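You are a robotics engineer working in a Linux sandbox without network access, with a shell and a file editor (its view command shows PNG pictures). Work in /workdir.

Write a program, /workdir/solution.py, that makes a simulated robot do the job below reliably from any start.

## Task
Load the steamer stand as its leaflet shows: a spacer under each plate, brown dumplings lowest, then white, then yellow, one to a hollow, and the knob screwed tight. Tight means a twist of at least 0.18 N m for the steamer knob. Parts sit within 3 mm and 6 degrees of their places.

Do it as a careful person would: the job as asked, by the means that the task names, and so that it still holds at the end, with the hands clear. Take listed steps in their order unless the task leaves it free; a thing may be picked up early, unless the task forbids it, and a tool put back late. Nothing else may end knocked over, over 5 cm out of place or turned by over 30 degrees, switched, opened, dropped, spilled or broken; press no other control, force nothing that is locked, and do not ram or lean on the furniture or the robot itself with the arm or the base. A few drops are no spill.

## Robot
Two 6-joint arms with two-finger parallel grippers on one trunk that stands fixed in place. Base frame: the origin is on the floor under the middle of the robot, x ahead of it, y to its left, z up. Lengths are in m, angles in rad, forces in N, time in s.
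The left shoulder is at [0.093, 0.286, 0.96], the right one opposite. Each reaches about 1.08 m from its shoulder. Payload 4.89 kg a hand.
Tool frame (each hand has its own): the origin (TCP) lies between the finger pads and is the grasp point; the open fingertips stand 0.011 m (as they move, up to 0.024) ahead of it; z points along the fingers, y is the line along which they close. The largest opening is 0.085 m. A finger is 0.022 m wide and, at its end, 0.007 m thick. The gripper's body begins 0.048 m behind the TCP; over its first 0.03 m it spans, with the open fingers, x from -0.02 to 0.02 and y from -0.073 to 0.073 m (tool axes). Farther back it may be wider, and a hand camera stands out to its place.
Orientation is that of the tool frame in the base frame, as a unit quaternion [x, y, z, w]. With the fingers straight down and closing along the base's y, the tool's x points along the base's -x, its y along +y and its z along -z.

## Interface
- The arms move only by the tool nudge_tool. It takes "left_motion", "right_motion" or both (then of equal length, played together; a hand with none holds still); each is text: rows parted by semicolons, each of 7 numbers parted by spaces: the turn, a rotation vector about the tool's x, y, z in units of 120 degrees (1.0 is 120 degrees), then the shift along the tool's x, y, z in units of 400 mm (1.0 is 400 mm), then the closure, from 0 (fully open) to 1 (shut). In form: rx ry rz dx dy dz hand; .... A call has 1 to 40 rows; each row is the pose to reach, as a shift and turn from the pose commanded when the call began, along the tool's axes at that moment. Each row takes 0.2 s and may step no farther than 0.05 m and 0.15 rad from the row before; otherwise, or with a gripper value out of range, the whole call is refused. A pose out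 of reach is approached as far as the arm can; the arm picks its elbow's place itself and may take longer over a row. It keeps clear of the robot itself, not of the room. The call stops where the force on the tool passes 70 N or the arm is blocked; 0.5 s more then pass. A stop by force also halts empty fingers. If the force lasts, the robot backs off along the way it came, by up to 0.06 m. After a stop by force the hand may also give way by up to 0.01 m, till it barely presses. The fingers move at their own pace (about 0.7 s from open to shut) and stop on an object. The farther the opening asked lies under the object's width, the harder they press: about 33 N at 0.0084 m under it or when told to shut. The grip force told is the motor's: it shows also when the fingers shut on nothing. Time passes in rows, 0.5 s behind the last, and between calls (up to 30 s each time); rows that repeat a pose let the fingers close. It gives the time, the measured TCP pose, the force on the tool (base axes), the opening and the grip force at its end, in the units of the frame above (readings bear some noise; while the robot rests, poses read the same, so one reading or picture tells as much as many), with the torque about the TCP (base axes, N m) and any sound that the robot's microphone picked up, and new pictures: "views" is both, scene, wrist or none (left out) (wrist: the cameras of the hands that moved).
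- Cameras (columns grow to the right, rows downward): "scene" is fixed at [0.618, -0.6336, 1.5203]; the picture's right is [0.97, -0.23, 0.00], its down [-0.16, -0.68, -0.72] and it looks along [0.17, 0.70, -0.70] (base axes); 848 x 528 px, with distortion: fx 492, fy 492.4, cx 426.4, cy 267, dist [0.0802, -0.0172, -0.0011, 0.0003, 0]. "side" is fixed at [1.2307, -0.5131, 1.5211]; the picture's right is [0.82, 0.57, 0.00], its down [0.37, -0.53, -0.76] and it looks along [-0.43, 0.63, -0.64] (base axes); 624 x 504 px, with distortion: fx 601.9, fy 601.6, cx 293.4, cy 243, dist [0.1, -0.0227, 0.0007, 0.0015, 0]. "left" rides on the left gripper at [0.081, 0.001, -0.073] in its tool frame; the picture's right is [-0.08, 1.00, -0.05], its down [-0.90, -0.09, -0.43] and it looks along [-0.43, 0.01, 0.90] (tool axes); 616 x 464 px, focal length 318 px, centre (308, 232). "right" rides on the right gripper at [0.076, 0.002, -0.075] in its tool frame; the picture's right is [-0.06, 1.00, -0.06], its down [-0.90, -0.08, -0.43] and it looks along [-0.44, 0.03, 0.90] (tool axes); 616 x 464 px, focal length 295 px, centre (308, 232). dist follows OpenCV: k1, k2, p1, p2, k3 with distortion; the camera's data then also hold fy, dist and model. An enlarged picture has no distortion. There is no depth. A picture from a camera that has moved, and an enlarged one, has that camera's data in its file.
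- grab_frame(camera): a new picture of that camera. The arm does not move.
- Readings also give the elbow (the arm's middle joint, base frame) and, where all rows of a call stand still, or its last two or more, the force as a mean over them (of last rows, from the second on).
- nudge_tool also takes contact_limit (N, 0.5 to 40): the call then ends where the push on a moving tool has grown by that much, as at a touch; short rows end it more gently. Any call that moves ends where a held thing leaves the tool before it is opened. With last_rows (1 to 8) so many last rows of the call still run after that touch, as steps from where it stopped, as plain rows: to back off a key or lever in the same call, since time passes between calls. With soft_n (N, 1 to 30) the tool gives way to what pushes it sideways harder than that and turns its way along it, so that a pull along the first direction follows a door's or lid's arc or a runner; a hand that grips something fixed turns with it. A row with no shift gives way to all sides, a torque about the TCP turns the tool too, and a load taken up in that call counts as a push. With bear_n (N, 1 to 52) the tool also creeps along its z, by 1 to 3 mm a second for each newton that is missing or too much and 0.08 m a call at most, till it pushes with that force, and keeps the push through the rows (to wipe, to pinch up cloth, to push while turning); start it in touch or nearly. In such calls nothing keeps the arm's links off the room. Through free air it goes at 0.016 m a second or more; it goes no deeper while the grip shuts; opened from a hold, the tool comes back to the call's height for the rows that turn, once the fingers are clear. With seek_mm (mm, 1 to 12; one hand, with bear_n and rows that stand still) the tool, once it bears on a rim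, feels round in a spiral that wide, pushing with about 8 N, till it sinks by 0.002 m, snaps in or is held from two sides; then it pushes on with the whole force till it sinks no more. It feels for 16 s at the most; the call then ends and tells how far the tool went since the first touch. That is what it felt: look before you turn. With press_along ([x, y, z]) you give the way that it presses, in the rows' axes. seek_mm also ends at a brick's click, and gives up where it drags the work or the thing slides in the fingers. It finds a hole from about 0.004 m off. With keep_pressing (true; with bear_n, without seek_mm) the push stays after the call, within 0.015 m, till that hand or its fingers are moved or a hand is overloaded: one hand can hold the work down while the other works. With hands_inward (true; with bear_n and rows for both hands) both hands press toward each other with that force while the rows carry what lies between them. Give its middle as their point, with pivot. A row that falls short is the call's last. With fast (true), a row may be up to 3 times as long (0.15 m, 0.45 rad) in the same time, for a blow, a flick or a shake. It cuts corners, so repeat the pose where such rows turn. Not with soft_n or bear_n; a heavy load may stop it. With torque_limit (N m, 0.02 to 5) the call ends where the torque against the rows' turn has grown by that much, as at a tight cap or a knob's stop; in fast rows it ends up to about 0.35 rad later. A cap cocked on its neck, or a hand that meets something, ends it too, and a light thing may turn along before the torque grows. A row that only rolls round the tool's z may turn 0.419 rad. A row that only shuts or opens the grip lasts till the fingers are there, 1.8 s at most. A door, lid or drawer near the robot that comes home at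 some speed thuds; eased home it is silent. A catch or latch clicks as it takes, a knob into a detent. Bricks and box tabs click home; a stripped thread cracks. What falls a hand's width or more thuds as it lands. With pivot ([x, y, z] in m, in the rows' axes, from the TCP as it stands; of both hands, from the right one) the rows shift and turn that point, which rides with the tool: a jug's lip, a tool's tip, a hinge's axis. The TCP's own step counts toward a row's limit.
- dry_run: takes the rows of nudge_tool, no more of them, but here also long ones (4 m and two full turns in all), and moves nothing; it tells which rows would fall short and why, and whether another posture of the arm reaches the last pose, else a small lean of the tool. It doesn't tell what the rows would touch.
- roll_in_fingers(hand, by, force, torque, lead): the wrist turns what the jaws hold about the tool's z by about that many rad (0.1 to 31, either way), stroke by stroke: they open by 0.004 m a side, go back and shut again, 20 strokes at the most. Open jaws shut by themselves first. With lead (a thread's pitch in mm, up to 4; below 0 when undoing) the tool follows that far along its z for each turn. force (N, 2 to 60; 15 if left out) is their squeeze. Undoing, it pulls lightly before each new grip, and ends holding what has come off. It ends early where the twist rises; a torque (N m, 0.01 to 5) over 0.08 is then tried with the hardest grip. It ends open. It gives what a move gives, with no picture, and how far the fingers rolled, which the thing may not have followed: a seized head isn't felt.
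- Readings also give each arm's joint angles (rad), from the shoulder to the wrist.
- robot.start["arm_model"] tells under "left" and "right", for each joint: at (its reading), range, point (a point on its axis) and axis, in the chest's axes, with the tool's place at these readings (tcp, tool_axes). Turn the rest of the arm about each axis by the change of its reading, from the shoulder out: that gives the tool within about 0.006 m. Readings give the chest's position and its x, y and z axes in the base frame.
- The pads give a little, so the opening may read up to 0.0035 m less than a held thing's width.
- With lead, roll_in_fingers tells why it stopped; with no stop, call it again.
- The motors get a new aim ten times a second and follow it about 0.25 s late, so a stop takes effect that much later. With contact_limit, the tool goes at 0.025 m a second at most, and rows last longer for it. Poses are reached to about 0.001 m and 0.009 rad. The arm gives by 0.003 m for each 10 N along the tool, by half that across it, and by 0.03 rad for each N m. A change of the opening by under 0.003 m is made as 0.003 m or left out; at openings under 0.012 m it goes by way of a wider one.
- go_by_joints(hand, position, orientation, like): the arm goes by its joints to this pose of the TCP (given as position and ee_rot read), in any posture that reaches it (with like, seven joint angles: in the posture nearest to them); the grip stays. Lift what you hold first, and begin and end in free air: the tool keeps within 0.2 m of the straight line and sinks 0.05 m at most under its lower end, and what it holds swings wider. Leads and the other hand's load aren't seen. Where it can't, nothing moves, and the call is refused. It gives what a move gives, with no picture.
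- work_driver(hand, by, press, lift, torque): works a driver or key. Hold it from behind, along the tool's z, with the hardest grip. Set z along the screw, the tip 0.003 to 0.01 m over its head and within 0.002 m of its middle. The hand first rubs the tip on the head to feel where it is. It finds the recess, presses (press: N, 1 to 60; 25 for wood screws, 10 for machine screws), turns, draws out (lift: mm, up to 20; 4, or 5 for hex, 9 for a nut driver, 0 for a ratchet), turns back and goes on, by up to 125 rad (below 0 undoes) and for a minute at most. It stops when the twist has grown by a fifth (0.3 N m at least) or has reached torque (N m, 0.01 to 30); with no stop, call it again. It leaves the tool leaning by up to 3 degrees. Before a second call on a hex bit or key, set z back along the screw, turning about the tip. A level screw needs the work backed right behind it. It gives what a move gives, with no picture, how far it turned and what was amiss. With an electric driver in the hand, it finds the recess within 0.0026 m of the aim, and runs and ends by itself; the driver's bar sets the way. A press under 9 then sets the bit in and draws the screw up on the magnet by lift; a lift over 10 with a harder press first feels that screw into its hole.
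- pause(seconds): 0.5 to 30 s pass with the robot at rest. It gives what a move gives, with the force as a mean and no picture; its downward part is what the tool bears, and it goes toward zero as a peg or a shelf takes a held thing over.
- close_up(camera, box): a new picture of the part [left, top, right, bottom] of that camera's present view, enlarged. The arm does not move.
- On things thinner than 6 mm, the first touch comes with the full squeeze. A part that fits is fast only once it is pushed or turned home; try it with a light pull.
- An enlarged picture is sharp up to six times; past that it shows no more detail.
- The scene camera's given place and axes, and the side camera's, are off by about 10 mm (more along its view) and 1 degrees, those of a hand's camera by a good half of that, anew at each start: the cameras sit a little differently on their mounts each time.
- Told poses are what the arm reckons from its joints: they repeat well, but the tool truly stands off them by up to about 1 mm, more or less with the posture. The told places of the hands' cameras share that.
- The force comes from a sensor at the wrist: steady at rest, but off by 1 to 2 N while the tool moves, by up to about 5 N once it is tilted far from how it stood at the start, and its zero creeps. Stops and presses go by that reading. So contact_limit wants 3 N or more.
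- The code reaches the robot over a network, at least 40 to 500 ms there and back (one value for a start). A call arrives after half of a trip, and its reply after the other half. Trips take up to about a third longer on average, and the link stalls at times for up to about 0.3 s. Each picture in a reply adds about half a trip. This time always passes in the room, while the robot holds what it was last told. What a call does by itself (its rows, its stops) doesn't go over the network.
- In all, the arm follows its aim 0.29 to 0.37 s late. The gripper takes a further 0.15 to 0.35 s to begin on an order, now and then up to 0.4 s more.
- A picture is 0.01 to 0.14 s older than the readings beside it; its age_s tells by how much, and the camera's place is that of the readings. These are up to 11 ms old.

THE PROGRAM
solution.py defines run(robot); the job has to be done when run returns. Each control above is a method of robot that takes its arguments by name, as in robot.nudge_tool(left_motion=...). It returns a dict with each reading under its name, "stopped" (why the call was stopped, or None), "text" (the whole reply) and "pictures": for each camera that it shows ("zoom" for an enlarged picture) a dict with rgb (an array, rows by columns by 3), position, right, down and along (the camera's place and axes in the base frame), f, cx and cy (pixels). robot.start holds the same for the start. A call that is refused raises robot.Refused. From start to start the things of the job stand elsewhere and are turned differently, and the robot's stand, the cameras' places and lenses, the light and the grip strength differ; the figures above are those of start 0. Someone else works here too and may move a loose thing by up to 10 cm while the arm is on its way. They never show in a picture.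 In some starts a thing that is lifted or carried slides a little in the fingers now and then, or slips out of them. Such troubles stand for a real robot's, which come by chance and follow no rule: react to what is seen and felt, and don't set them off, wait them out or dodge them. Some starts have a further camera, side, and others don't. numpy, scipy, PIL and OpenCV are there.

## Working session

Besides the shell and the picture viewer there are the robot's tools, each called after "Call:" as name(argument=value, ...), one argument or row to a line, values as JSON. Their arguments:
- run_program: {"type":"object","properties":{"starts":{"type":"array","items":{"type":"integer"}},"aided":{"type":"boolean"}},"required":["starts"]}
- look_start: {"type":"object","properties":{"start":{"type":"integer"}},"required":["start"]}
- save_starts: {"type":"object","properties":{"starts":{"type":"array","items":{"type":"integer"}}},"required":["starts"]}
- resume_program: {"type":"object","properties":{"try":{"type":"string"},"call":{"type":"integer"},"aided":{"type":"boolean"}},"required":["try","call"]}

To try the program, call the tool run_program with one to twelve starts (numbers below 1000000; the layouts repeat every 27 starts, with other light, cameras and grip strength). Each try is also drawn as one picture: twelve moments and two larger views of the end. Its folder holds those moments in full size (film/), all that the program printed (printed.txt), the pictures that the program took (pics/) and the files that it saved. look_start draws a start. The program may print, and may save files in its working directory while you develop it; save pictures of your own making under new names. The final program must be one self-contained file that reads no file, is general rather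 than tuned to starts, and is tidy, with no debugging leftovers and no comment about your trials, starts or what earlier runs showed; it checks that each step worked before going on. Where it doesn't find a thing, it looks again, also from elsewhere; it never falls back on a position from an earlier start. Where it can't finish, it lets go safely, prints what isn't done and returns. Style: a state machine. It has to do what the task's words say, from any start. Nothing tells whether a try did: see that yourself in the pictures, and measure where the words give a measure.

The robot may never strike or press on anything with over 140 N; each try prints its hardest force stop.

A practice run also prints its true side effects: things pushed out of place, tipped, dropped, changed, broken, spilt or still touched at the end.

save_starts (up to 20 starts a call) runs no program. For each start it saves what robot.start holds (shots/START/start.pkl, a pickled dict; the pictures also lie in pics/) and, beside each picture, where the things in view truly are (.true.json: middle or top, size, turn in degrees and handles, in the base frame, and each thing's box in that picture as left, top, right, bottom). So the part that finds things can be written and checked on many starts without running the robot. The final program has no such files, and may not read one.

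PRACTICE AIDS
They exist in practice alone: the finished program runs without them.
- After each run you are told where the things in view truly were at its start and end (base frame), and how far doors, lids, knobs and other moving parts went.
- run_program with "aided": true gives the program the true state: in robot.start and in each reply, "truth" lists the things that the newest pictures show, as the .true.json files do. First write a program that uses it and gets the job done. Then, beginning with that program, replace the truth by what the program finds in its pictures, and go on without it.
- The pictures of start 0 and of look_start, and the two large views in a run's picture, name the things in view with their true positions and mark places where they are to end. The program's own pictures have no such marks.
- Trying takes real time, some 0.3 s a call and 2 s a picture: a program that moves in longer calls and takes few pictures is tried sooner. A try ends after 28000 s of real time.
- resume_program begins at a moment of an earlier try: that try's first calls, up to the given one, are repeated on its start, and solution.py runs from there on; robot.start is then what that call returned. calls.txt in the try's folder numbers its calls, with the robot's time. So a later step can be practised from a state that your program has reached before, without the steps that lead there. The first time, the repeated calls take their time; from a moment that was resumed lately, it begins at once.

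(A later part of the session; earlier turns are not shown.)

```bash
cd /workdir/dev && wc -l src/*.py && cat src/10_arm.py src/15_shapes.py
```

```text
  413 src/10_arm.py
  182 src/15_shapes.py
  155 src/20_cal.py
  165 src/30_fit.py
  291 src/40_over.py
  276 src/50_plan.py
  412 src/60_job.py
 1894 total
"""Loads the steamer stand: spacer, plate and four dumplings, three times over, then the knob.

Lengths are in metres and angles in radians unless a name says otherwise.
"""
import contextlib
import dataclasses
import enum
import functools
import itertools

import cv2
import numpy as np
from scipy import ndimage
from scipy.spatial.distance import cdist
from scipy.spatial.transform import Rotation

MM = 0.001
DEG = np.pi / 180
UP = np.array([0.0, 0.0, 1.0])


class Setback(Exception):
    """A step did not work out, but may be tried again."""


# ---------------------------------------------------------------- geometry

def norm(v):
    return np.sqrt(np.einsum("...i,...i", v, v))


def unit(v):
    return v / np.maximum(norm(v), 1e-12)[..., None]


def cross(a, b):
    return a[..., [1, 2, 0]] * b[..., [2, 0, 1]] - a[..., [2, 0, 1]] * b[..., [1, 2, 0]]


def level(v):
    return v * (1, 1, 0)


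def wrap(angle, period=2 * np.pi):
    return (angle + period / 2) % period - period / 2


def heading(angle):
    return np.stack([np.cos(angle), np.sin(angle), np.zeros_like(angle)], -1)


def bearing(v):
    return np.arctan2(v[..., 1], v[..., 0])


def turn(vector):
    return Rotation.from_rotvec(vector).as_matrix()


def angle_between(a, b):
    return np.arccos(np.clip(a @ b, -1, 1))


def swing(a, b):
    """The shortest rotation that takes direction a to direction b."""
    axis = cross(a, b)
    if norm(axis) < 1e-9:
        axis = cross(a, np.eye(3)[np.argmin(np.abs(a))])
    return turn(unit(axis) * angle_between(a, b))


def attitude(yaw, lean=0.0, roll=0.0):
    """Tool axes: the fingers point down and, by lean, toward yaw; the camera is behind them."""
    (cy, cl, cr), (sy, sl, sr) = np.cos([yaw, lean, roll]), np.sin([yaw, lean, roll])
    return (np.array([[cy, -sy, 0], [sy, cy, 0], [0, 0, 1]])
            @ np.array([[cl, 0, -sl], [0, 1, 0], [sl, 0, cl]])
            @ np.array([[-1, 0, 0], [0, cr, sr], [0, sr, -cr]]))


def attitude_angles(axes):
    return np.array([bearing(-axes[:, 0]), np.arcsin(np.clip(-axes[2, 0], -1, 1)),
                     np.arctan2(axes[2, 1], -axes[2, 2])])


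def apply_homography(matrix, points):
    mapped = points @ matrix[:, :2].T + matrix[:, 2]
    return mapped[..., :2] / mapped[..., 2:]


class Pose:
    """A place and three axes."""

    def __init__(self, at, axes=np.eye(3)):
        self.at, self.axes = np.array(at, float), np.array(axes, float)

    def __matmul__(self, other):
        return Pose(self.at + self.axes @ other.at, self.axes @ other.axes)

    def inverse(self):
        return Pose(-self.axes.T @ self.at, self.axes.T)

    def map(self, points):
        return points @ self.axes.T + self.at

    def shifted(self, by):
        return Pose(self.at + by, self.axes)

    def at_height(self, z):
        return self.shifted(UP * (z - self.at[2]))

    def turned(self, rotation, about):
        return Pose(about + rotation @ (self.at - about), rotation @ self.axes)

    def righted(self):
        return self.turned(swing(self.axis, UP), self.at)

    @property
    def axis(self):
        return self.axes[:, 2]

    @property
    def tilt(self):
        return angle_between(self.axis, UP)


# ---------------------------------------------------------------- arms and cameras

FULL_GAP, JAW_STEP = 0.0852, 3 * MM
UPPER_ARM, FOREARM, WRIST_SIDE, WRIST_LINK, TOOL_LENGTH = 0.425, 0.392, 0.1339, 0.1, 0.242
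PICTURE_SIZE = np.array([616, 464])


def fingertip(gap):
    """How far the fingertips stand ahead of the TCP at this opening."""
    return np.sqrt(0.0572 ** 2 - (gap / 2 - 0.0064) ** 2) - 0.0333


def finger_boxes(gap):
    """The fingers' pads, backs and links in the tool frame, each by two opposite corners."""
    tip, inner = fingertip(gap), gap / 2
    boxes = np.array([[(-0.011, inner, tip - 0.0375), (0.011, inner + 0.007, tip)],
                      [(-0.011, inner, tip - 0.0375), (0.011, inner + 0.012, tip - 0.008)],
                      [(-0.02, inner, -0.09), (0.02, 0.06 + 0.15 * gap, tip - 0.06)],
                      [(-0.02, inner, tip - 0.06), (0.02, inner + 0.032, tip - 0.0375)]])
    return np.concatenate([boxes, boxes * (1, -1, 1)])


@functools.lru_cache
def hand_balls(gap):
    """The gripper and its camera as balls in the tool frame: rows of centre and radius."""
    boxes = [(box, 6 * MM, 0) if k % 4 < 2 else (box, 10 * MM, MM) for k, box in enumerate(finger_boxes(gap))]
    boxes += [(((-0.055, -0.018, -0.122), (-0.032, 0.018, -0.083)), 7 * MM, MM),
              (((0.066, -0.021, -0.112), (0.105, 0.021, -0.07)), 10 * MM, 5 * MM),
              (((0.03, -0.021, -0.125), (0.09, 0.021, -0.11)), 10 * MM, 3 * MM)]
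    balls = [(0, 0, z, 0.0385 if z > -0.15 else 0.044) for z in np.arange(-0.24, -0.075, 0.01)]
    for (low, high), spacing, radius in boxes:
        balls += itertools.product(*(np.linspace(a, b, int(abs(b - a) / spacing) + 2) for a, b in zip(low, high)),
                                   [radius])
    return np.array(balls)


def log_colours(rgb):
    return np.log(rgb.astype(np.float32) + 12)


class Picture:
    """A hand camera's picture. Pixel centres lie at whole numbers."""

    def __init__(self, arm, data, cast=0.0):
        self.arm, self.rgb, self.cast = arm, np.ascontiguousarray(data["rgb"]), cast
        self.focal, self.centre = data["f"], np.array([data["cx"], data["cy"]]) - 0.5
        left, _, right = np.linalg.svd(np.stack([data["right"], data["down"], data["along"]], 1))
        self.told = Pose(data["position"], left @ right)
        self.told_tool = arm.told_pose()
        self.joints = arm.joint_lines(self.told_tool)
        self.hands = [(hand, hand.told_pose(), hand.gap()) for hand in arm.body.arms]
        self.correct()

    def correct(self):
        """Places the camera by the arm's present calibration."""
        self.pose = self.arm.deviation(self.joints) @ self.told @ self.arm.mount_error

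    def project(self, points):
        seen = (points - self.pose.at) @ self.pose.axes
        return self.focal * seen[..., :2] / np.maximum(seen[..., 2:], 1e-3) + self.centre

    def rays(self, pixels):
        flat = (np.asarray(pixels, float) - self.centre) / self.focal
        return flat @ self.pose.axes[:, :2].T + self.pose.axis

    def on_level(self, pixels, z):
        rays = self.rays(pixels)
        return self.pose.at + rays * (z - self.pose.at[2]) / np.minimum(rays[..., 2:], -1e-3)

    def pixels_per_metre(self, point):
        return self.focal / max((point - self.pose.at) @ self.pose.axis, 1e-3)

    def shows(self, points, margin=0):
        pixels = self.project(points)
        return np.all((pixels > margin) & (pixels < np.array(self.rgb.shape[1::-1]) - 1 - margin), -1)

    def homography(self, z, pose=None):
        """From (x, y) on the level z to pixels."""
        pose = pose or self.pose
        lens = np.array([[self.focal, 0, self.centre[0]], [0, self.focal, self.centre[1]], [0, 0, 1]])
        return lens @ pose.axes.T @ np.column_stack([np.eye(3)[:, :2], UP * z - pose.at])


class Arm:
    """One arm with its gripper and camera. Poses given to it and by it are calibrated ones."""

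    def __init__(self, body, name):
        self.body, self.name = body, name
        self.side = 1 if name == "left" else -1
        start = body.robot.start
        self.base = np.array(start["chest position"]) + start["arm_model"][name]["point"][0]
        self.joint_errors, self.mount_error = np.zeros(5), Pose(np.zeros(3))
        self.commanded, self.opening = self.told_pose(), self.gap()
        self.table_colour = self.close_up_cast = np.zeros(3)
        self.lens = Picture(self, start["pictures"][name])
        self.mount = self.lens.told_tool.inverse() @ self.lens.told

    def reading(self, name):
        return self.body.readings[f"{self.name}_{name}"]

    def gap(self):
        return self.reading("finger_gap")

    def squeeze(self):
        return self.reading("finger_force")

    def told_pose(self):
        return Pose(self.reading("position"), Rotation.from_quat(self.reading("ee_rot")).as_matrix())

    def calibrated(self, told):
        return self.deviation(self.joint_lines(told)) @ told

    def pose(self):
        return self.calibrated(self.told_pose())

    def aim(self):
        """The commanded pose; the arm rests within a millimetre of it."""
        return self.calibrated(self.commanded)

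    def reckon(self, commanded):
        """Keeps track of the commanded pose, which the readings show only to within the arm's play."""
        miss = commanded.inverse() @ self.told_pose()
        twist = Rotation.from_matrix(miss.axes).as_rotvec()
        share = 0.2 if norm(miss.at) < 2.5 * MM and norm(twist) < 2 * DEG else 1
        self.commanded = commanded @ Pose(share * miss.at, turn(share * twist))

    def azimuth(self, pose):
        offset = pose.at - TOOL_LENGTH * pose.axis - self.base
        return bearing(offset) + self.side * np.arcsin(min(WRIST_SIDE / norm(offset[:2]), 1))

    def joint_lines(self, pose):
        """A point on each of the first five joints' axes, and those axes."""
        outward = heading(self.azimuth(pose))
        across = np.array([-outward[1], outward[0], 0])
        link = unit(cross(pose.axis, across))
        flange = pose.at - TOOL_LENGTH * pose.axis
        wrist = flange - WRIST_LINK * link + self.side * WRIST_SIDE * across
        span = norm(wrist - self.base)
        rise = np.arctan2(wrist[2] - self.base[2], (wrist - self.base) @ outward) + np.arccos(
            min((span ** 2 + UPPER_ARM ** 2 - FOREARM ** 2) / (2 * span * UPPER_ARM), 1))
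        elbow = self.base + UPPER_ARM * (np.cos(rise) * outward + np.sin(rise) * UP)
        return (np.array([self.base, self.base, elbow, wrist, flange]),
                np.array([UP, across, across, across, link]))

    def deviation(self, joint_lines):
        """What the joints' zero errors do to the hand in this posture."""
        points, axes = joint_lines
        return Pose(self.joint_errors @ cross(points, axes), turn(self.joint_errors @ axes))

    def reaches(self, pose, reserve=0.006):
        points, axes = self.joint_lines(pose)
        return (0.25 < norm(points[3] - self.base) < UPPER_ARM + FOREARM - reserve
                and angle_between(-pose.axes[:, 0], axes[4]) < 165 * DEG
                and abs(pose.axis @ axes[1]) < 0.9)

    def within_reach(self, pose):
        """The pose, drawn toward the shoulder as far as the arm needs."""
        for _ in range(40):
            if norm(self.joint_lines(pose)[0][3] - self.base) < UPPER_ARM + FOREARM - 0.003:
                break
            pose = pose.shifted(0.004 * unit(level(self.base - pose.at)))
        return pose

    def balls(self, pose, gap):
        """The hand, the wrist and the forearm at this pose: rows of centre and radius."""
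        hand = hand_balls(round(gap, 3))
        (_, _, elbow, wrist, flange), axes = self.joint_lines(pose)
        corners = elbow, wrist, flange - WRIST_LINK * axes[4], flange
        links = np.concatenate([np.linspace(a, b, 8) for a, b in zip(corners, corners[1:])])
        return np.r_[np.c_[pose.map(hand[:, :3]), hand[:, 3]], np.c_[links, np.full(len(links), 0.075)]]

    def coordinates(self, pose):
        """Place and attitude angles, with the yaw counted within the wrist's range."""
        angles, azimuth = attitude_angles(pose.axes), self.azimuth(pose)
        angles[0] = azimuth + wrap(angles[0] - azimuth)
        return np.r_[pose.at, angles]

    def path(self, waypoints, step, start=None):
        poses, here = [], self.coordinates(start or self.aim())
        for waypoint in waypoints:
            change = self.coordinates(waypoint) - here
            count = int(np.ceil(max(norm(change[:3]) / step, norm(change[3:]) / 0.13, 1)))
            for i in range(1, count + 1):
                values = here + change * i / count
                poses.append(self.within_reach(Pose(values[:3], attitude(*values[3:]))))
            here = here + change
        return poses

    def commands(self, waypoints, step):
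        """The path in the arm's own reckoning."""
        poses = [self.deviation(self.joint_lines(pose)).inverse() @ pose for pose in self.path(waypoints, step)]
        return poses or [self.commanded]

    def rows(self, poses):
        origin, closure = self.commanded.inverse(), np.clip(1 - self.opening / FULL_GAP, 0, 1)
        steps = [origin @ pose for pose in poses]
        return "; ".join(" ".join(f"{value:.6f}" for value in (
            *Rotation.from_matrix(step.axes).as_rotvec() / (120 * DEG), *step.at / 0.4, closure))
            for step in steps)

    def move(self, *waypoints, opening=None, **options):
        """Goes through the waypoints; returns why it stopped short, or None."""
        if opening is not None:
            self.opening = opening
        return self.body.move({self: waypoints}, **options)

    def set_opening(self, opening):
        self.move(opening=opening)

    def close_to(self, opening):
        """Sets the opening and waits while the jaws rebound; returns the gap at which they rest."""
        for _ in range(4):
            if not self.move(opening=opening) and self.gap() < opening + JAW_STEP:
                break
        return self.gap()

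    def pinch(self, width):
        """Closes gently to that width: the jaws come to a rest, and then make the least step that they can."""
        rested = self.close_to(width + JAW_STEP)
        for share in (0.53, 0.6, 0.67, 0.77, 0.87, 1):
            if self.close_to(width + (1 - share) * JAW_STEP) < rested - 0.4 * JAW_STEP:
                break

    def seek_down(self):
        """Bears down lightly and feels for a way on."""
        self.move(settle=2, bear_n=8, seek_mm=3, press_along=(-self.commanded.axes[2]).tolist())
        self.reckon(self.told_pose())

    def roll(self, **options):
        """Turns what the jaws hold, and lets go; returns why it ended early, or an empty text."""
        stopped = self.body.call("roll_in_fingers", hand=self.name, **options)
        self.reckon(self.told_pose())
        self.opening = self.gap()
        return stopped or ""

    def picture(self):
        return Picture(self, self.body.robot.grab_frame(camera=self.name)["pictures"][self.name])

    def close_up(self, point, radius):
        """An enlarged picture of the ball of that radius about the point."""
        seen = (self.pose() @ self.mount).inverse().map(point)
        depth = max(seen[2], 0.02)
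        half = max(self.lens.focal * radius * norm(seen) / depth ** 2, PICTURE_SIZE[1] / 12)
        half = half * PICTURE_SIZE / PICTURE_SIZE[1]
        if half[1] > 0.45 * PICTURE_SIZE[1]:
            return self.picture()
        middle = np.clip(self.lens.focal * seen[:2] / depth + self.lens.centre, half, PICTURE_SIZE - half)
        return self.enlarged([int(round(value)) for value in (*middle - half, *middle + half)])

    def enlarged(self, box):
        reply = self.body.robot.close_up(camera=self.name, box=box)
        return Picture(self, reply["pictures"]["zoom"], self.close_up_cast)

    def learn_close_up_cast(self):
        """Sees how the colours of enlarged pictures differ from those of plain ones."""
        left, top, right, bottom = box = [int(value) for value in (*PICTURE_SIZE // 8, *PICTURE_SIZE * 7 // 8)]
        plain = self.picture().rgb[top:bottom, left:right]
        enlarged = cv2.resize(self.enlarged(box).rgb, plain.shape[1::-1], interpolation=cv2.INTER_AREA)
        self.close_up_cast = np.mean(log_colours(enlarged) - log_colours(plain), (0, 1))


class Body:
    """The link to the robot, with its newest readings."""

    def __init__(self, robot):
        self.robot, self.readings, self.arms = robot, robot.start, ()
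        self.left, self.right = self.arms = Arm(self, "left"), Arm(self, "right")

    def other(self, arm):
        return self.right if arm is self.left else self.left

    def call(self, control, **arguments):
        self.readings = getattr(self.robot, control)(**arguments)
        return self.readings["stopped"]

    def move(self, waypoints, step=0.04, settle=0, **options):
        """Moves one arm or both; returns why they stopped short, or None."""
        paths = {arm: arm.commands(points, step) for arm, points in waypoints.items()}
        length = max(map(len, paths.values())) + settle
        for first in range(0, length, 40):
            parts = {arm: (path + path[-1:] * length)[first:min(first + 40, length)] for arm, path in paths.items()}
            stopped = self.call("nudge_tool", **options,
                                **{f"{arm.name}_motion": arm.rows(part) for arm, part in parts.items()})
            for arm, part in parts.items():
                arm.reckon(arm.told_pose() if stopped else part[-1])
            if stopped:
                return stopped
        return None


# ---------------------------------------------------------------- the things of the job

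STEEL = (0.5, 0.16, -0.02)


class Shape:
    """A solid of revolution about z, given in mm at its nominal size.

    pieces: convex profiles of (radius, height); rings: creases (x, y, z, radius, slopes of the normals of
    the faces that show them, in degrees); detail: how closely real things follow the profiles;
    grips: how high over its foot the fingertips may end, best first; width: across it there;
    tone: its brightness, red over green and green over blue, as logarithms against the table's;
    clear: the share of its outline that close-ups show at least, if it is there.
    """
    CELL = 0.25 * MM

    def __init__(self, name, pieces, grips, width, clear, rings=(), detail=0.12, tone=STEEL, soft=False):
        self.name, self.clear, self.tone, self.soft, self.detail = name, clear, tone, soft, detail * MM
        self.grips, self.width = np.array(grips) * MM, width * MM
        profiles = [np.array(piece) * MM for piece in pieces]
        self.radius, self.height = np.concatenate(profiles).max(0)
        self.waist = np.mean([z for r, z in np.concatenate(profiles) if r > 0.95 * self.radius])
        circle = heading(np.linspace(0, 2 * np.pi, 72, endpoint=False))
        self.pieces = [np.concatenate([r * circle + z * UP for r, z in profile]) for profile in profiles]
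        self.rings = [((r * circle + (x, y, z)) * MM, np.array(slopes) * DEG) for x, y, z, r, *slopes in rings]
        section = np.zeros((1200, 600), np.uint8)
        for profile in profiles:
            corners = np.concatenate([profile, profile[::-1] * (-1, 1)]) / self.CELL + (0, 200)
            cv2.fillPoly(section, [np.round(corners).astype(np.int32)], 1)
        self.section = self.CELL * (ndimage.distance_transform_edt(1 - section)
                                    - ndimage.distance_transform_edt(section) + section)

    def likeness(self, logs):
        """How well colours, as logarithms against the table's, match this shape's: from 0 to 1."""
        tone = np.stack([logs.mean(-1), logs[..., 0] - logs[..., 1], logs[..., 1] - logs[..., 2]], -1)
        spread = np.r_[0.4, 0.07 + 0.16 * np.abs(np.subtract(self.tone[1:], (0.16, -0.04)))]
        return np.exp(-0.5 * norm((tone - self.tone) / spread) ** 2)


QUARTERS = heading(np.arange(4) * 90 * DEG)
HOLLOWS = (43.7 * QUARTERS + 3 * UP) * MM
COLLAR_HEIGHT = 12.4 * MM


def tube_end(radius, z, side):
    """The creases of a chamfered tube's upper (side 1) or lower (side -1) end."""
    return [(0, 0, z - side * depth, r, *(side * np.array(slopes))) for depth, r, *slopes in
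            ((0.7, radius, 0, 45), (0, radius - 0.7, 45, 90), (0, 5.1, 90), (0.7, 4.4, 90, 135))]


STAND = Shape("stand", [[(67.5, 0), (67.5, 5.5), (15.5, 12.4)], [(4, 12.4), (4, 189.3), (2.6, 190.7)]],
              grips=[150], width=8, clear=0.38,
              rings=[(0, 0, 5.5, 67.5, 0, 82), (0, 0, 12.4, 15.5, 90), (0, 0, 190.7, 2.6, 45, 90)])
SPACER = Shape("spacer", [[(9.3, 0), (10, 0.7), (10, 23.3), (9.3, 24)]],
               grips=[9], width=20, clear=0.47, rings=tube_end(10, 24, 1) + tube_end(10, 0, -1))
PLATE = Shape("plate", [[(77.2, 10.8), (78, 12), (77.2, 13)], [(11, 12.4), (11, 29.3), (10.3, 30)]],
              grips=[14.2], width=22, clear=0.38,
              rings=tube_end(11, 30, 1) + [(43.7 * x, 43.7 * y, 12.4, 25.1, 90) for x, y, _ in QUARTERS]
              + [(r * x, r * y, 12.4, 2.3, 90) for r in (50.5, 62.7) for x, y, _ in QUARTERS @ turn(45 * DEG * UP)])
KNOB = Shape("knob", [[(9.5, 0), (9.5, 16)], [(9.5, 16), (14.5, 20.5), (15.6, 24), (15.6, 34), (13.3, 37)]],
             grips=[19, 23], width=31, clear=0.5, rings=[(0, 0, 37, 13.3, 40, 90), (0, 0, 0, 4.4, -90)],
             detail=0.35, tone=(-0.5, 0.15, -0.04))
BROWN = Shape("brown dumpling",
              [[(12, 0), (16.8, 3.3), (18.1, 8), (18.1, 13.6), (16.8, 18), (12.7, 21.2), (3, 22.2)]],
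              grips=[6.5, 10.8], width=36, clear=0.66, detail=0.35, tone=(0, 0.48, 0.27), soft=True)
WHITE = Shape("white dumpling",
              [[(16.8 * np.cos(a), 14.3 + 16.8 * np.sin(a)) for a in np.linspace(-58.3, 85, 14) * DEG]],
              grips=[8.5, 11], width=34, clear=0.6, detail=0.3, tone=(0.75, 0.17, -0.03), soft=True)
YELLOW = Shape("yellow dumpling", [[(14, 0), (16.1, 2), (17.5, 8.5), (16.9, 14), (13.9, 20.5), (1.2, 35.5)]],
               grips=[5.5, 8], width=35.2, clear=0.55, detail=0.45, tone=(0.33, 0.32, 0.6), soft=True)
DUMPLINGS = BROWN, WHITE, YELLOW
ALIKE_EITHER_WAY_UP = SPACER, BROWN


class Thing:
    """A shape at a pose; the pose's origin is the middle of its foot."""

    def __init__(self, shape, pose, scale):
        self.shape, self.pose, self.scale = shape, pose, scale

    @property
    def height(self):
        return self.shape.height * self.scale

    @property
    def radius(self):
        return self.shape.radius * self.scale

    @property
    def width(self):
        return self.shape.width * self.scale

    @property
    def extent(self):
        return np.hypot(self.radius, self.height / 2)

    @property
    def middle(self):
        return self.pose.map(UP * self.height / 2)

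    @property
    def waist(self):
        """The middle of its widest part."""
        return self.pose.map(UP * self.shape.waist * self.scale)

    @property
    def lowest(self):
        return min(self.pose.at[2], self.span(UP)[0])

    @property
    def lies(self):
        return self.pose.tilt > 25 * DEG

    @property
    def top(self):
        return self.pose.map(UP * self.height)

    def at_pose(self, pose):
        return Thing(self.shape, pose, self.scale)

    def span(self, direction):
        """Where it begins and ends along the direction."""
        along = self.pose.map(np.concatenate(self.shape.pieces) * self.scale) @ direction
        return np.array([along.min(), along.max()])

    def hull(self):
        """Points round it, down to the level of its foot."""
        points = np.concatenate(self.shape.pieces)[::4] * self.scale
        return self.pose.map(points if self.lies else np.r_[points, level(points)])

    def pointed(self, direction):
        """Its pose, turned about its waist till its axis has that direction."""
        return self.pose.turned(swing(self.pose.axis, direction), self.waist)

    def spins(self, period, step):
        """Its pose, turned about its own axis by each step of the period."""
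        return [self.pose @ Pose(np.zeros(3), turn(spin * UP)) for spin in np.arange(0, period - step / 2, step)]

    def distance(self, points):
        """From its surface to each point; negative inside."""
        local = (points - self.pose.at) @ self.pose.axes / (self.scale * Shape.CELL)
        cells = np.stack([local[..., 2] + 200.5, np.hypot(local[..., 0], local[..., 1]) + 0.5], -1)
        inside = np.clip(cells, 0, np.array(self.shape.section.shape) - 1)
        rows, columns = np.moveaxis(inside.astype(int), -1, 0)
        return self.scale * (self.shape.section[rows, columns] + 0.7 * Shape.CELL * norm(cells - inside))

    def hides(self, points, eye):
        rays, hidden = unit(eye - points), np.zeros(len(points), bool)
        nearest = np.sum((self.middle - points) * rays, 1)
        chord = np.sqrt(np.maximum(self.extent ** 2 - norm(self.middle - points) ** 2 + nearest ** 2, 0))
        levels = (np.array([[0], [self.height]]) - (points - self.pose.at) @ self.pose.axis) / (
            rays @ self.pose.axis + 1e-9)
        enter = np.maximum(np.maximum(nearest - chord, levels.min(0)), MM)
        leave = np.min([nearest + chord, levels.max(0), norm(eye - points)], 0)
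        through = leave > enter
        if through.any():
            samples = points[through] + np.linspace(enter[through], leave[through], 32)[..., None] * rays[through]
            hidden[through] = self.distance(samples).min(0) < -0.4 * MM
        return hidden

    def outline(self, picture):
        """Points on the edges that face the camera, and the edges' normals in the picture."""
        points, normals = [], []
        for corners, slopes in [(piece, ()) for piece in self.shape.pieces] + self.shape.rings:
            corners = self.pose.map(corners * self.scale)
            pixels = picture.project(corners)
            hull = cv2.convexHull(pixels.astype(np.float32), returnPoints=False)[:, 0]
            hull = np.append(hull, hull[0])
            sides = np.diff(corners[hull], axis=0)
            run = np.append(0, np.cumsum(norm(sides)))
            count = int(160 * np.sqrt(run[-1])) + 1
            part, side = np.modf(np.interp((np.arange(count) + 0.5) * run[-1] / count, run, np.arange(len(run))))
            side, facing = side.astype(int), np.ones(count, bool)
            edge = corners[hull[side]] + part[:, None] * sides[side]
            for slope in slopes:
                face = np.cos(slope) * unit(edge - corners.mean(0)) + np.sin(slope) * self.pose.axis
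                facing &= np.sum(face * unit(picture.pose.at - edge), 1) > 0.02
            points.append(edge[facing])
            normals.append(unit(np.diff(pixels[hull], axis=0)[side[facing], ::-1] * (1, -1)))
        return np.concatenate(points), np.concatenate(normals)
```

```bash
cd /workdir/dev && cat src/30_fit.py
```

```text
# ---------------------------------------------------------------- fitting shapes to pictures

def visible(points, picture, things, padding=0.0):
    """Which points the picture shows, unhidden by the things and by the fingers with that padding on their pads."""
    seen = picture.shows(points, 4)
    for arm, told, gap in picture.hands:
        to_tool = arm.calibrated(told).inverse()
        eye = to_tool.map(picture.pose.at)
        boxes = np.concatenate([finger_boxes(opening) for opening in {gap, max(gap - 2 * padding, 0)}])
        cuts = (boxes - eye)[..., None] / (to_tool.map(points) - eye + 1e-12).T
        enter, leave = cuts.min(1).max(1), cuts.max(1).min(1)
        seen &= ~np.any((enter < leave) & (enter < 0.99) & (leave > 0), 0)
    for thing in things:
        if seen.any():
            seen[seen] = ~thing.hides(points[seen], picture.pose.at)
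    return seen


def edge_field(logs):
    """Edges as complex numbers of length up to one, at twice the angle of their normals."""
    smooth = cv2.GaussianBlur(logs, (0, 0), 0.8)
    x, y = (cv2.Sobel(smooth, -1, 1 - k, k, scale=1 / 8) for k in (0, 1))
    xx, yy, xy = (cv2.transform(product, np.ones((1, 3))) for product in (x * x, y * y, x * y))
    return (xx - yy + 2j * xy) * (1 / (xx + yy + 0.05 ** 2))


@functools.lru_cache(24)
def shrunk_edges(picture, shrink):
    small = cv2.resize(picture.rgb, None, fx=shrink, fy=shrink, interpolation=cv2.INTER_AREA)
    return np.pad(edge_field(log_colours(small)), 1)


def freedoms(slide=0.0, rise=0.0, tip=0.0, spin=0.0, grow=0.0, axes=np.eye(3)):
    """How far a fit may move things along and about the axes, as rows of shift, turn and growth."""
    rows = np.diag(np.r_[np.ones(2) * slide, rise, np.ones(2) * tip, spin, grow])
    rows[:, :3], rows[:, 3:6] = rows[:, :3] @ axes.T, rows[:, 3:6] @ axes.T
    return rows[norm(rows) > 0]


class Fit:
    """Moves things, as one body, till their outlines lie on the edges in the pictures.

    rows: the freedoms; others: things that may hide them; starts: other poses of the first thing to begin from.
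    Afterwards, thing is the first of them as fitted, and quality the share of the outlines that was found.
    """

    def __init__(self, things, pictures, rows, others=(), starts=None):
        self.pictures, self.rows, self.others = pictures, rows, list(others)
        self.random, self.quality = np.random.default_rng(0), 0.0
        size = max(thing.extent for thing in things)
        sweeps = norm(rows[:, :3]) + size * (norm(rows[:, 3:6]) + rows[:, 6])
        blur, outcomes = min(sweeps.max() / 4, size / 12, 2.5 * MM), []
        for start in starts or [things[0].pose]:
            self.given = [thing.at_pose(start @ things[0].pose.inverse() @ thing.pose) for thing in things]
            self.values = np.zeros(len(rows))
            outcomes.append((self.search(blur, np.inf), self.given, self.values))
        _, self.given, self.values = max(outcomes, key=lambda outcome: outcome[0])
        density = max((picture.pixels_per_metre(things[0].middle) for picture in pictures), default=1)
        finest = max(things[0].shape.detail, 0.7 / density)
        while blur > 1.5 * finest:
            blur = max(blur / 2.2, finest)
            self.search(blur, 4.5 * blur)
        for reach in (3 * finest, 1.5 * finest):
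            self.refine(reach)
        self.things = self.moved()
        self.thing = self.things[0]

    def likelihood(self):
        """The quality, lessened where the pictures do not show the thing's colour. Steel may mirror any."""
        thing, matches = self.thing, []
        if thing.shape.tone is STEEL:
            return self.quality
        for picture in self.pictures:
            points = thing.middle + 0.75 * (thing.outline(picture)[0] - thing.middle)
            columns, rows = np.round(picture.project(points[visible(points, picture, self.others)])).astype(int).T
            if len(rows) > 8:
                logs = log_colours(cv2.blur(picture.rgb, (3, 3))[rows, columns]) - picture.cast
                matches.append(np.median(thing.shape.likeness(logs - picture.arm.table_colour)))
        return self.quality * min(np.median(matches or [0]) / 0.25, 1)

    def moved(self):
        change, pivot = self.values @ self.rows, self.given[0].middle
        return [Thing(thing.shape, thing.pose.turned(turn(change[3:6]), pivot).shifted(change[:3]),
                      thing.scale * (1 + change[6])) for thing in self.given]

    def outlines(self):
        """For each picture: the outline's pixels, its normals, and how the pixels follow the values."""
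        things = self.moved()
        for picture in self.pictures:
            points, normals = map(np.concatenate, zip(*(thing.outline(picture) for thing in things)))
            seen = visible(points, picture, things + self.others, things[0].shape.soft * 7 * MM)
            if seen.sum() >= 12:
                points, pixels = points[seen], picture.project(points[seen])
                flow = (self.rows[:, None, :3] + cross(self.rows[:, None, 3:6], points - things[0].middle)
                        + self.rows[:, None, 6:] * (points - things[0].pose.at))
                slopes = (picture.project(points + 1e-3 * flow) - pixels) / 1e-3
                yield picture, picture.pixels_per_metre(points.mean(0)), pixels, normals[seen], slopes

    def search(self, blur, span):
        """A narrowing random search, which moves the outlines by about span at most, for their best
        agreement with the edges at that blur. Returns this agreement."""
        views, count = [], len(self.rows)
        stiffness = np.eye(count)
        for picture, density, pixels, normals, slopes in self.outlines():
            shrink = 0.8 ** np.clip(np.round(np.log(blur * density) / np.log(1.25)), 0, 15)
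            some = slice(None, None, len(pixels) // 200 + 1)
            views.append((shrunk_edges(picture, shrink), (pixels[some] + 0.5) * shrink + 1,
                          (normals[some] @ (1, -1j)) ** 2, slopes[:, some] * shrink))
            across = np.sum(slopes * normals, 2) / (density * span)
            stiffness += across @ across.T / (len(pixels) * len(self.pictures))
        amounts, directions = np.linalg.eigh(stiffness)
        basis = (directions / np.sqrt(amounts)).T
        trials = self.random.uniform(-1, 1, (min(50 * 2 ** count, 1200), count))
        trials[0] = 0
        for scatter in np.geomspace(0.25, 0.02, 3 + count):
            steps = trials @ basis
            scores = -0.5 * norm(self.values + steps) ** 2
            for field, pixels, normals, slopes in views:
                spots = (pixels + np.tensordot(steps, slopes, 1)).astype(int)
                rows, columns = (np.clip(spots[..., 1 - k], 0, field.shape[k] - 1) for k in (0, 1))
                scores += (field[rows, columns] @ normals).real
            best = trials[np.argsort(-scores)[:10]]
            trials = np.repeat(best, 16, 0)
            trials = np.where(self.random.random(trials.shape) < 0.3 / count,
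                              self.random.uniform(-1, 1, trials.shape),
                              trials + self.random.normal(0, scatter, trials.shape))
            trials = np.concatenate([best, trials])
        self.values = self.values + best[0] @ basis
        return scores.max() / (20 + sum(len(pixels) for _, pixels, _, _ in views))

    def refine(self, reach):
        """Draws the outlines to the nearest edges, to a fraction of a pixel."""
        parts = []
        for picture, density, pixels, normals, slopes in self.outlines():
            offsets, strengths = nearest_edges(picture, pixels, normals, max(reach * density, 1.5))
            noise = norm(np.array([0.5, 0.0004 * picture.focal, self.given[0].shape.detail * density]))
            parts.append((np.sum(slopes * normals, 2).T / noise, offsets / noise, strengths))
        if parts:
            slopes, offsets, strengths = map(np.concatenate, zip(*parts))
            step = np.zeros(len(self.values))
            for _ in range(6):
                weighted = slopes.T * 0.3 * strengths / (1 + (offsets - slopes @ step) ** 2 / 2)
                step = np.linalg.solve(weighted @ slopes + np.eye(len(step)), weighted @ offsets - self.values)
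            self.values = self.values + step
            self.quality = np.mean(strengths / (1 + (offsets - slopes @ step) ** 4 / 16))


def nearest_edges(picture, pixels, normals, reach):
    """How far along each normal the likeliest edge lies, and how clear it is, from 0 to 1."""
    stride = max(reach / 6, 1)
    steps = np.arange(-np.ceil(reach / stride) - 2, np.ceil(reach / stride) + 3) * stride
    smooth = cv2.GaussianBlur(picture.rgb.astype(np.float32) + 12, (0, 0), min(0.5 + reach / 6, 1.5) * stride)
    spots = (pixels[:, None] + steps[:, None] * normals[:, None]).astype(np.float32)
    slope = np.stack([cv2.remap(cv2.Sobel(smooth, -1, 1 - k, k, scale=stride / 8), spots, None, cv2.INTER_LINEAR)
                      for k in (0, 1)], -1) @ (1, 1j) * (normals @ (1, -1j))[:, None, None]
    slope /= cv2.remap(smooth, spots, None, cv2.INTER_LINEAR).mean(1, keepdims=True)
    across, along = norm(slope.real), norm(slope.imag)
    before, peak, after = across[:, :-2], across[:, 1:-1], across[:, 2:]
    clear = (peak > np.maximum(before, after)) * peak ** 2 / (peak ** 2 + 4 * along[:, 1:-1] ** 2 + 0.02 ** 2)
    best = np.argmax(clear * peak ** 0.25 * np.exp(-0.5 * (steps[1:-1] / reach) ** 2), 1)
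    chosen = np.arange(len(pixels)), best
    return (steps[best + 1] + stride * np.clip(peak_offset(before[chosen], peak[chosen], after[chosen]), -1, 1),
            clear[chosen])
```

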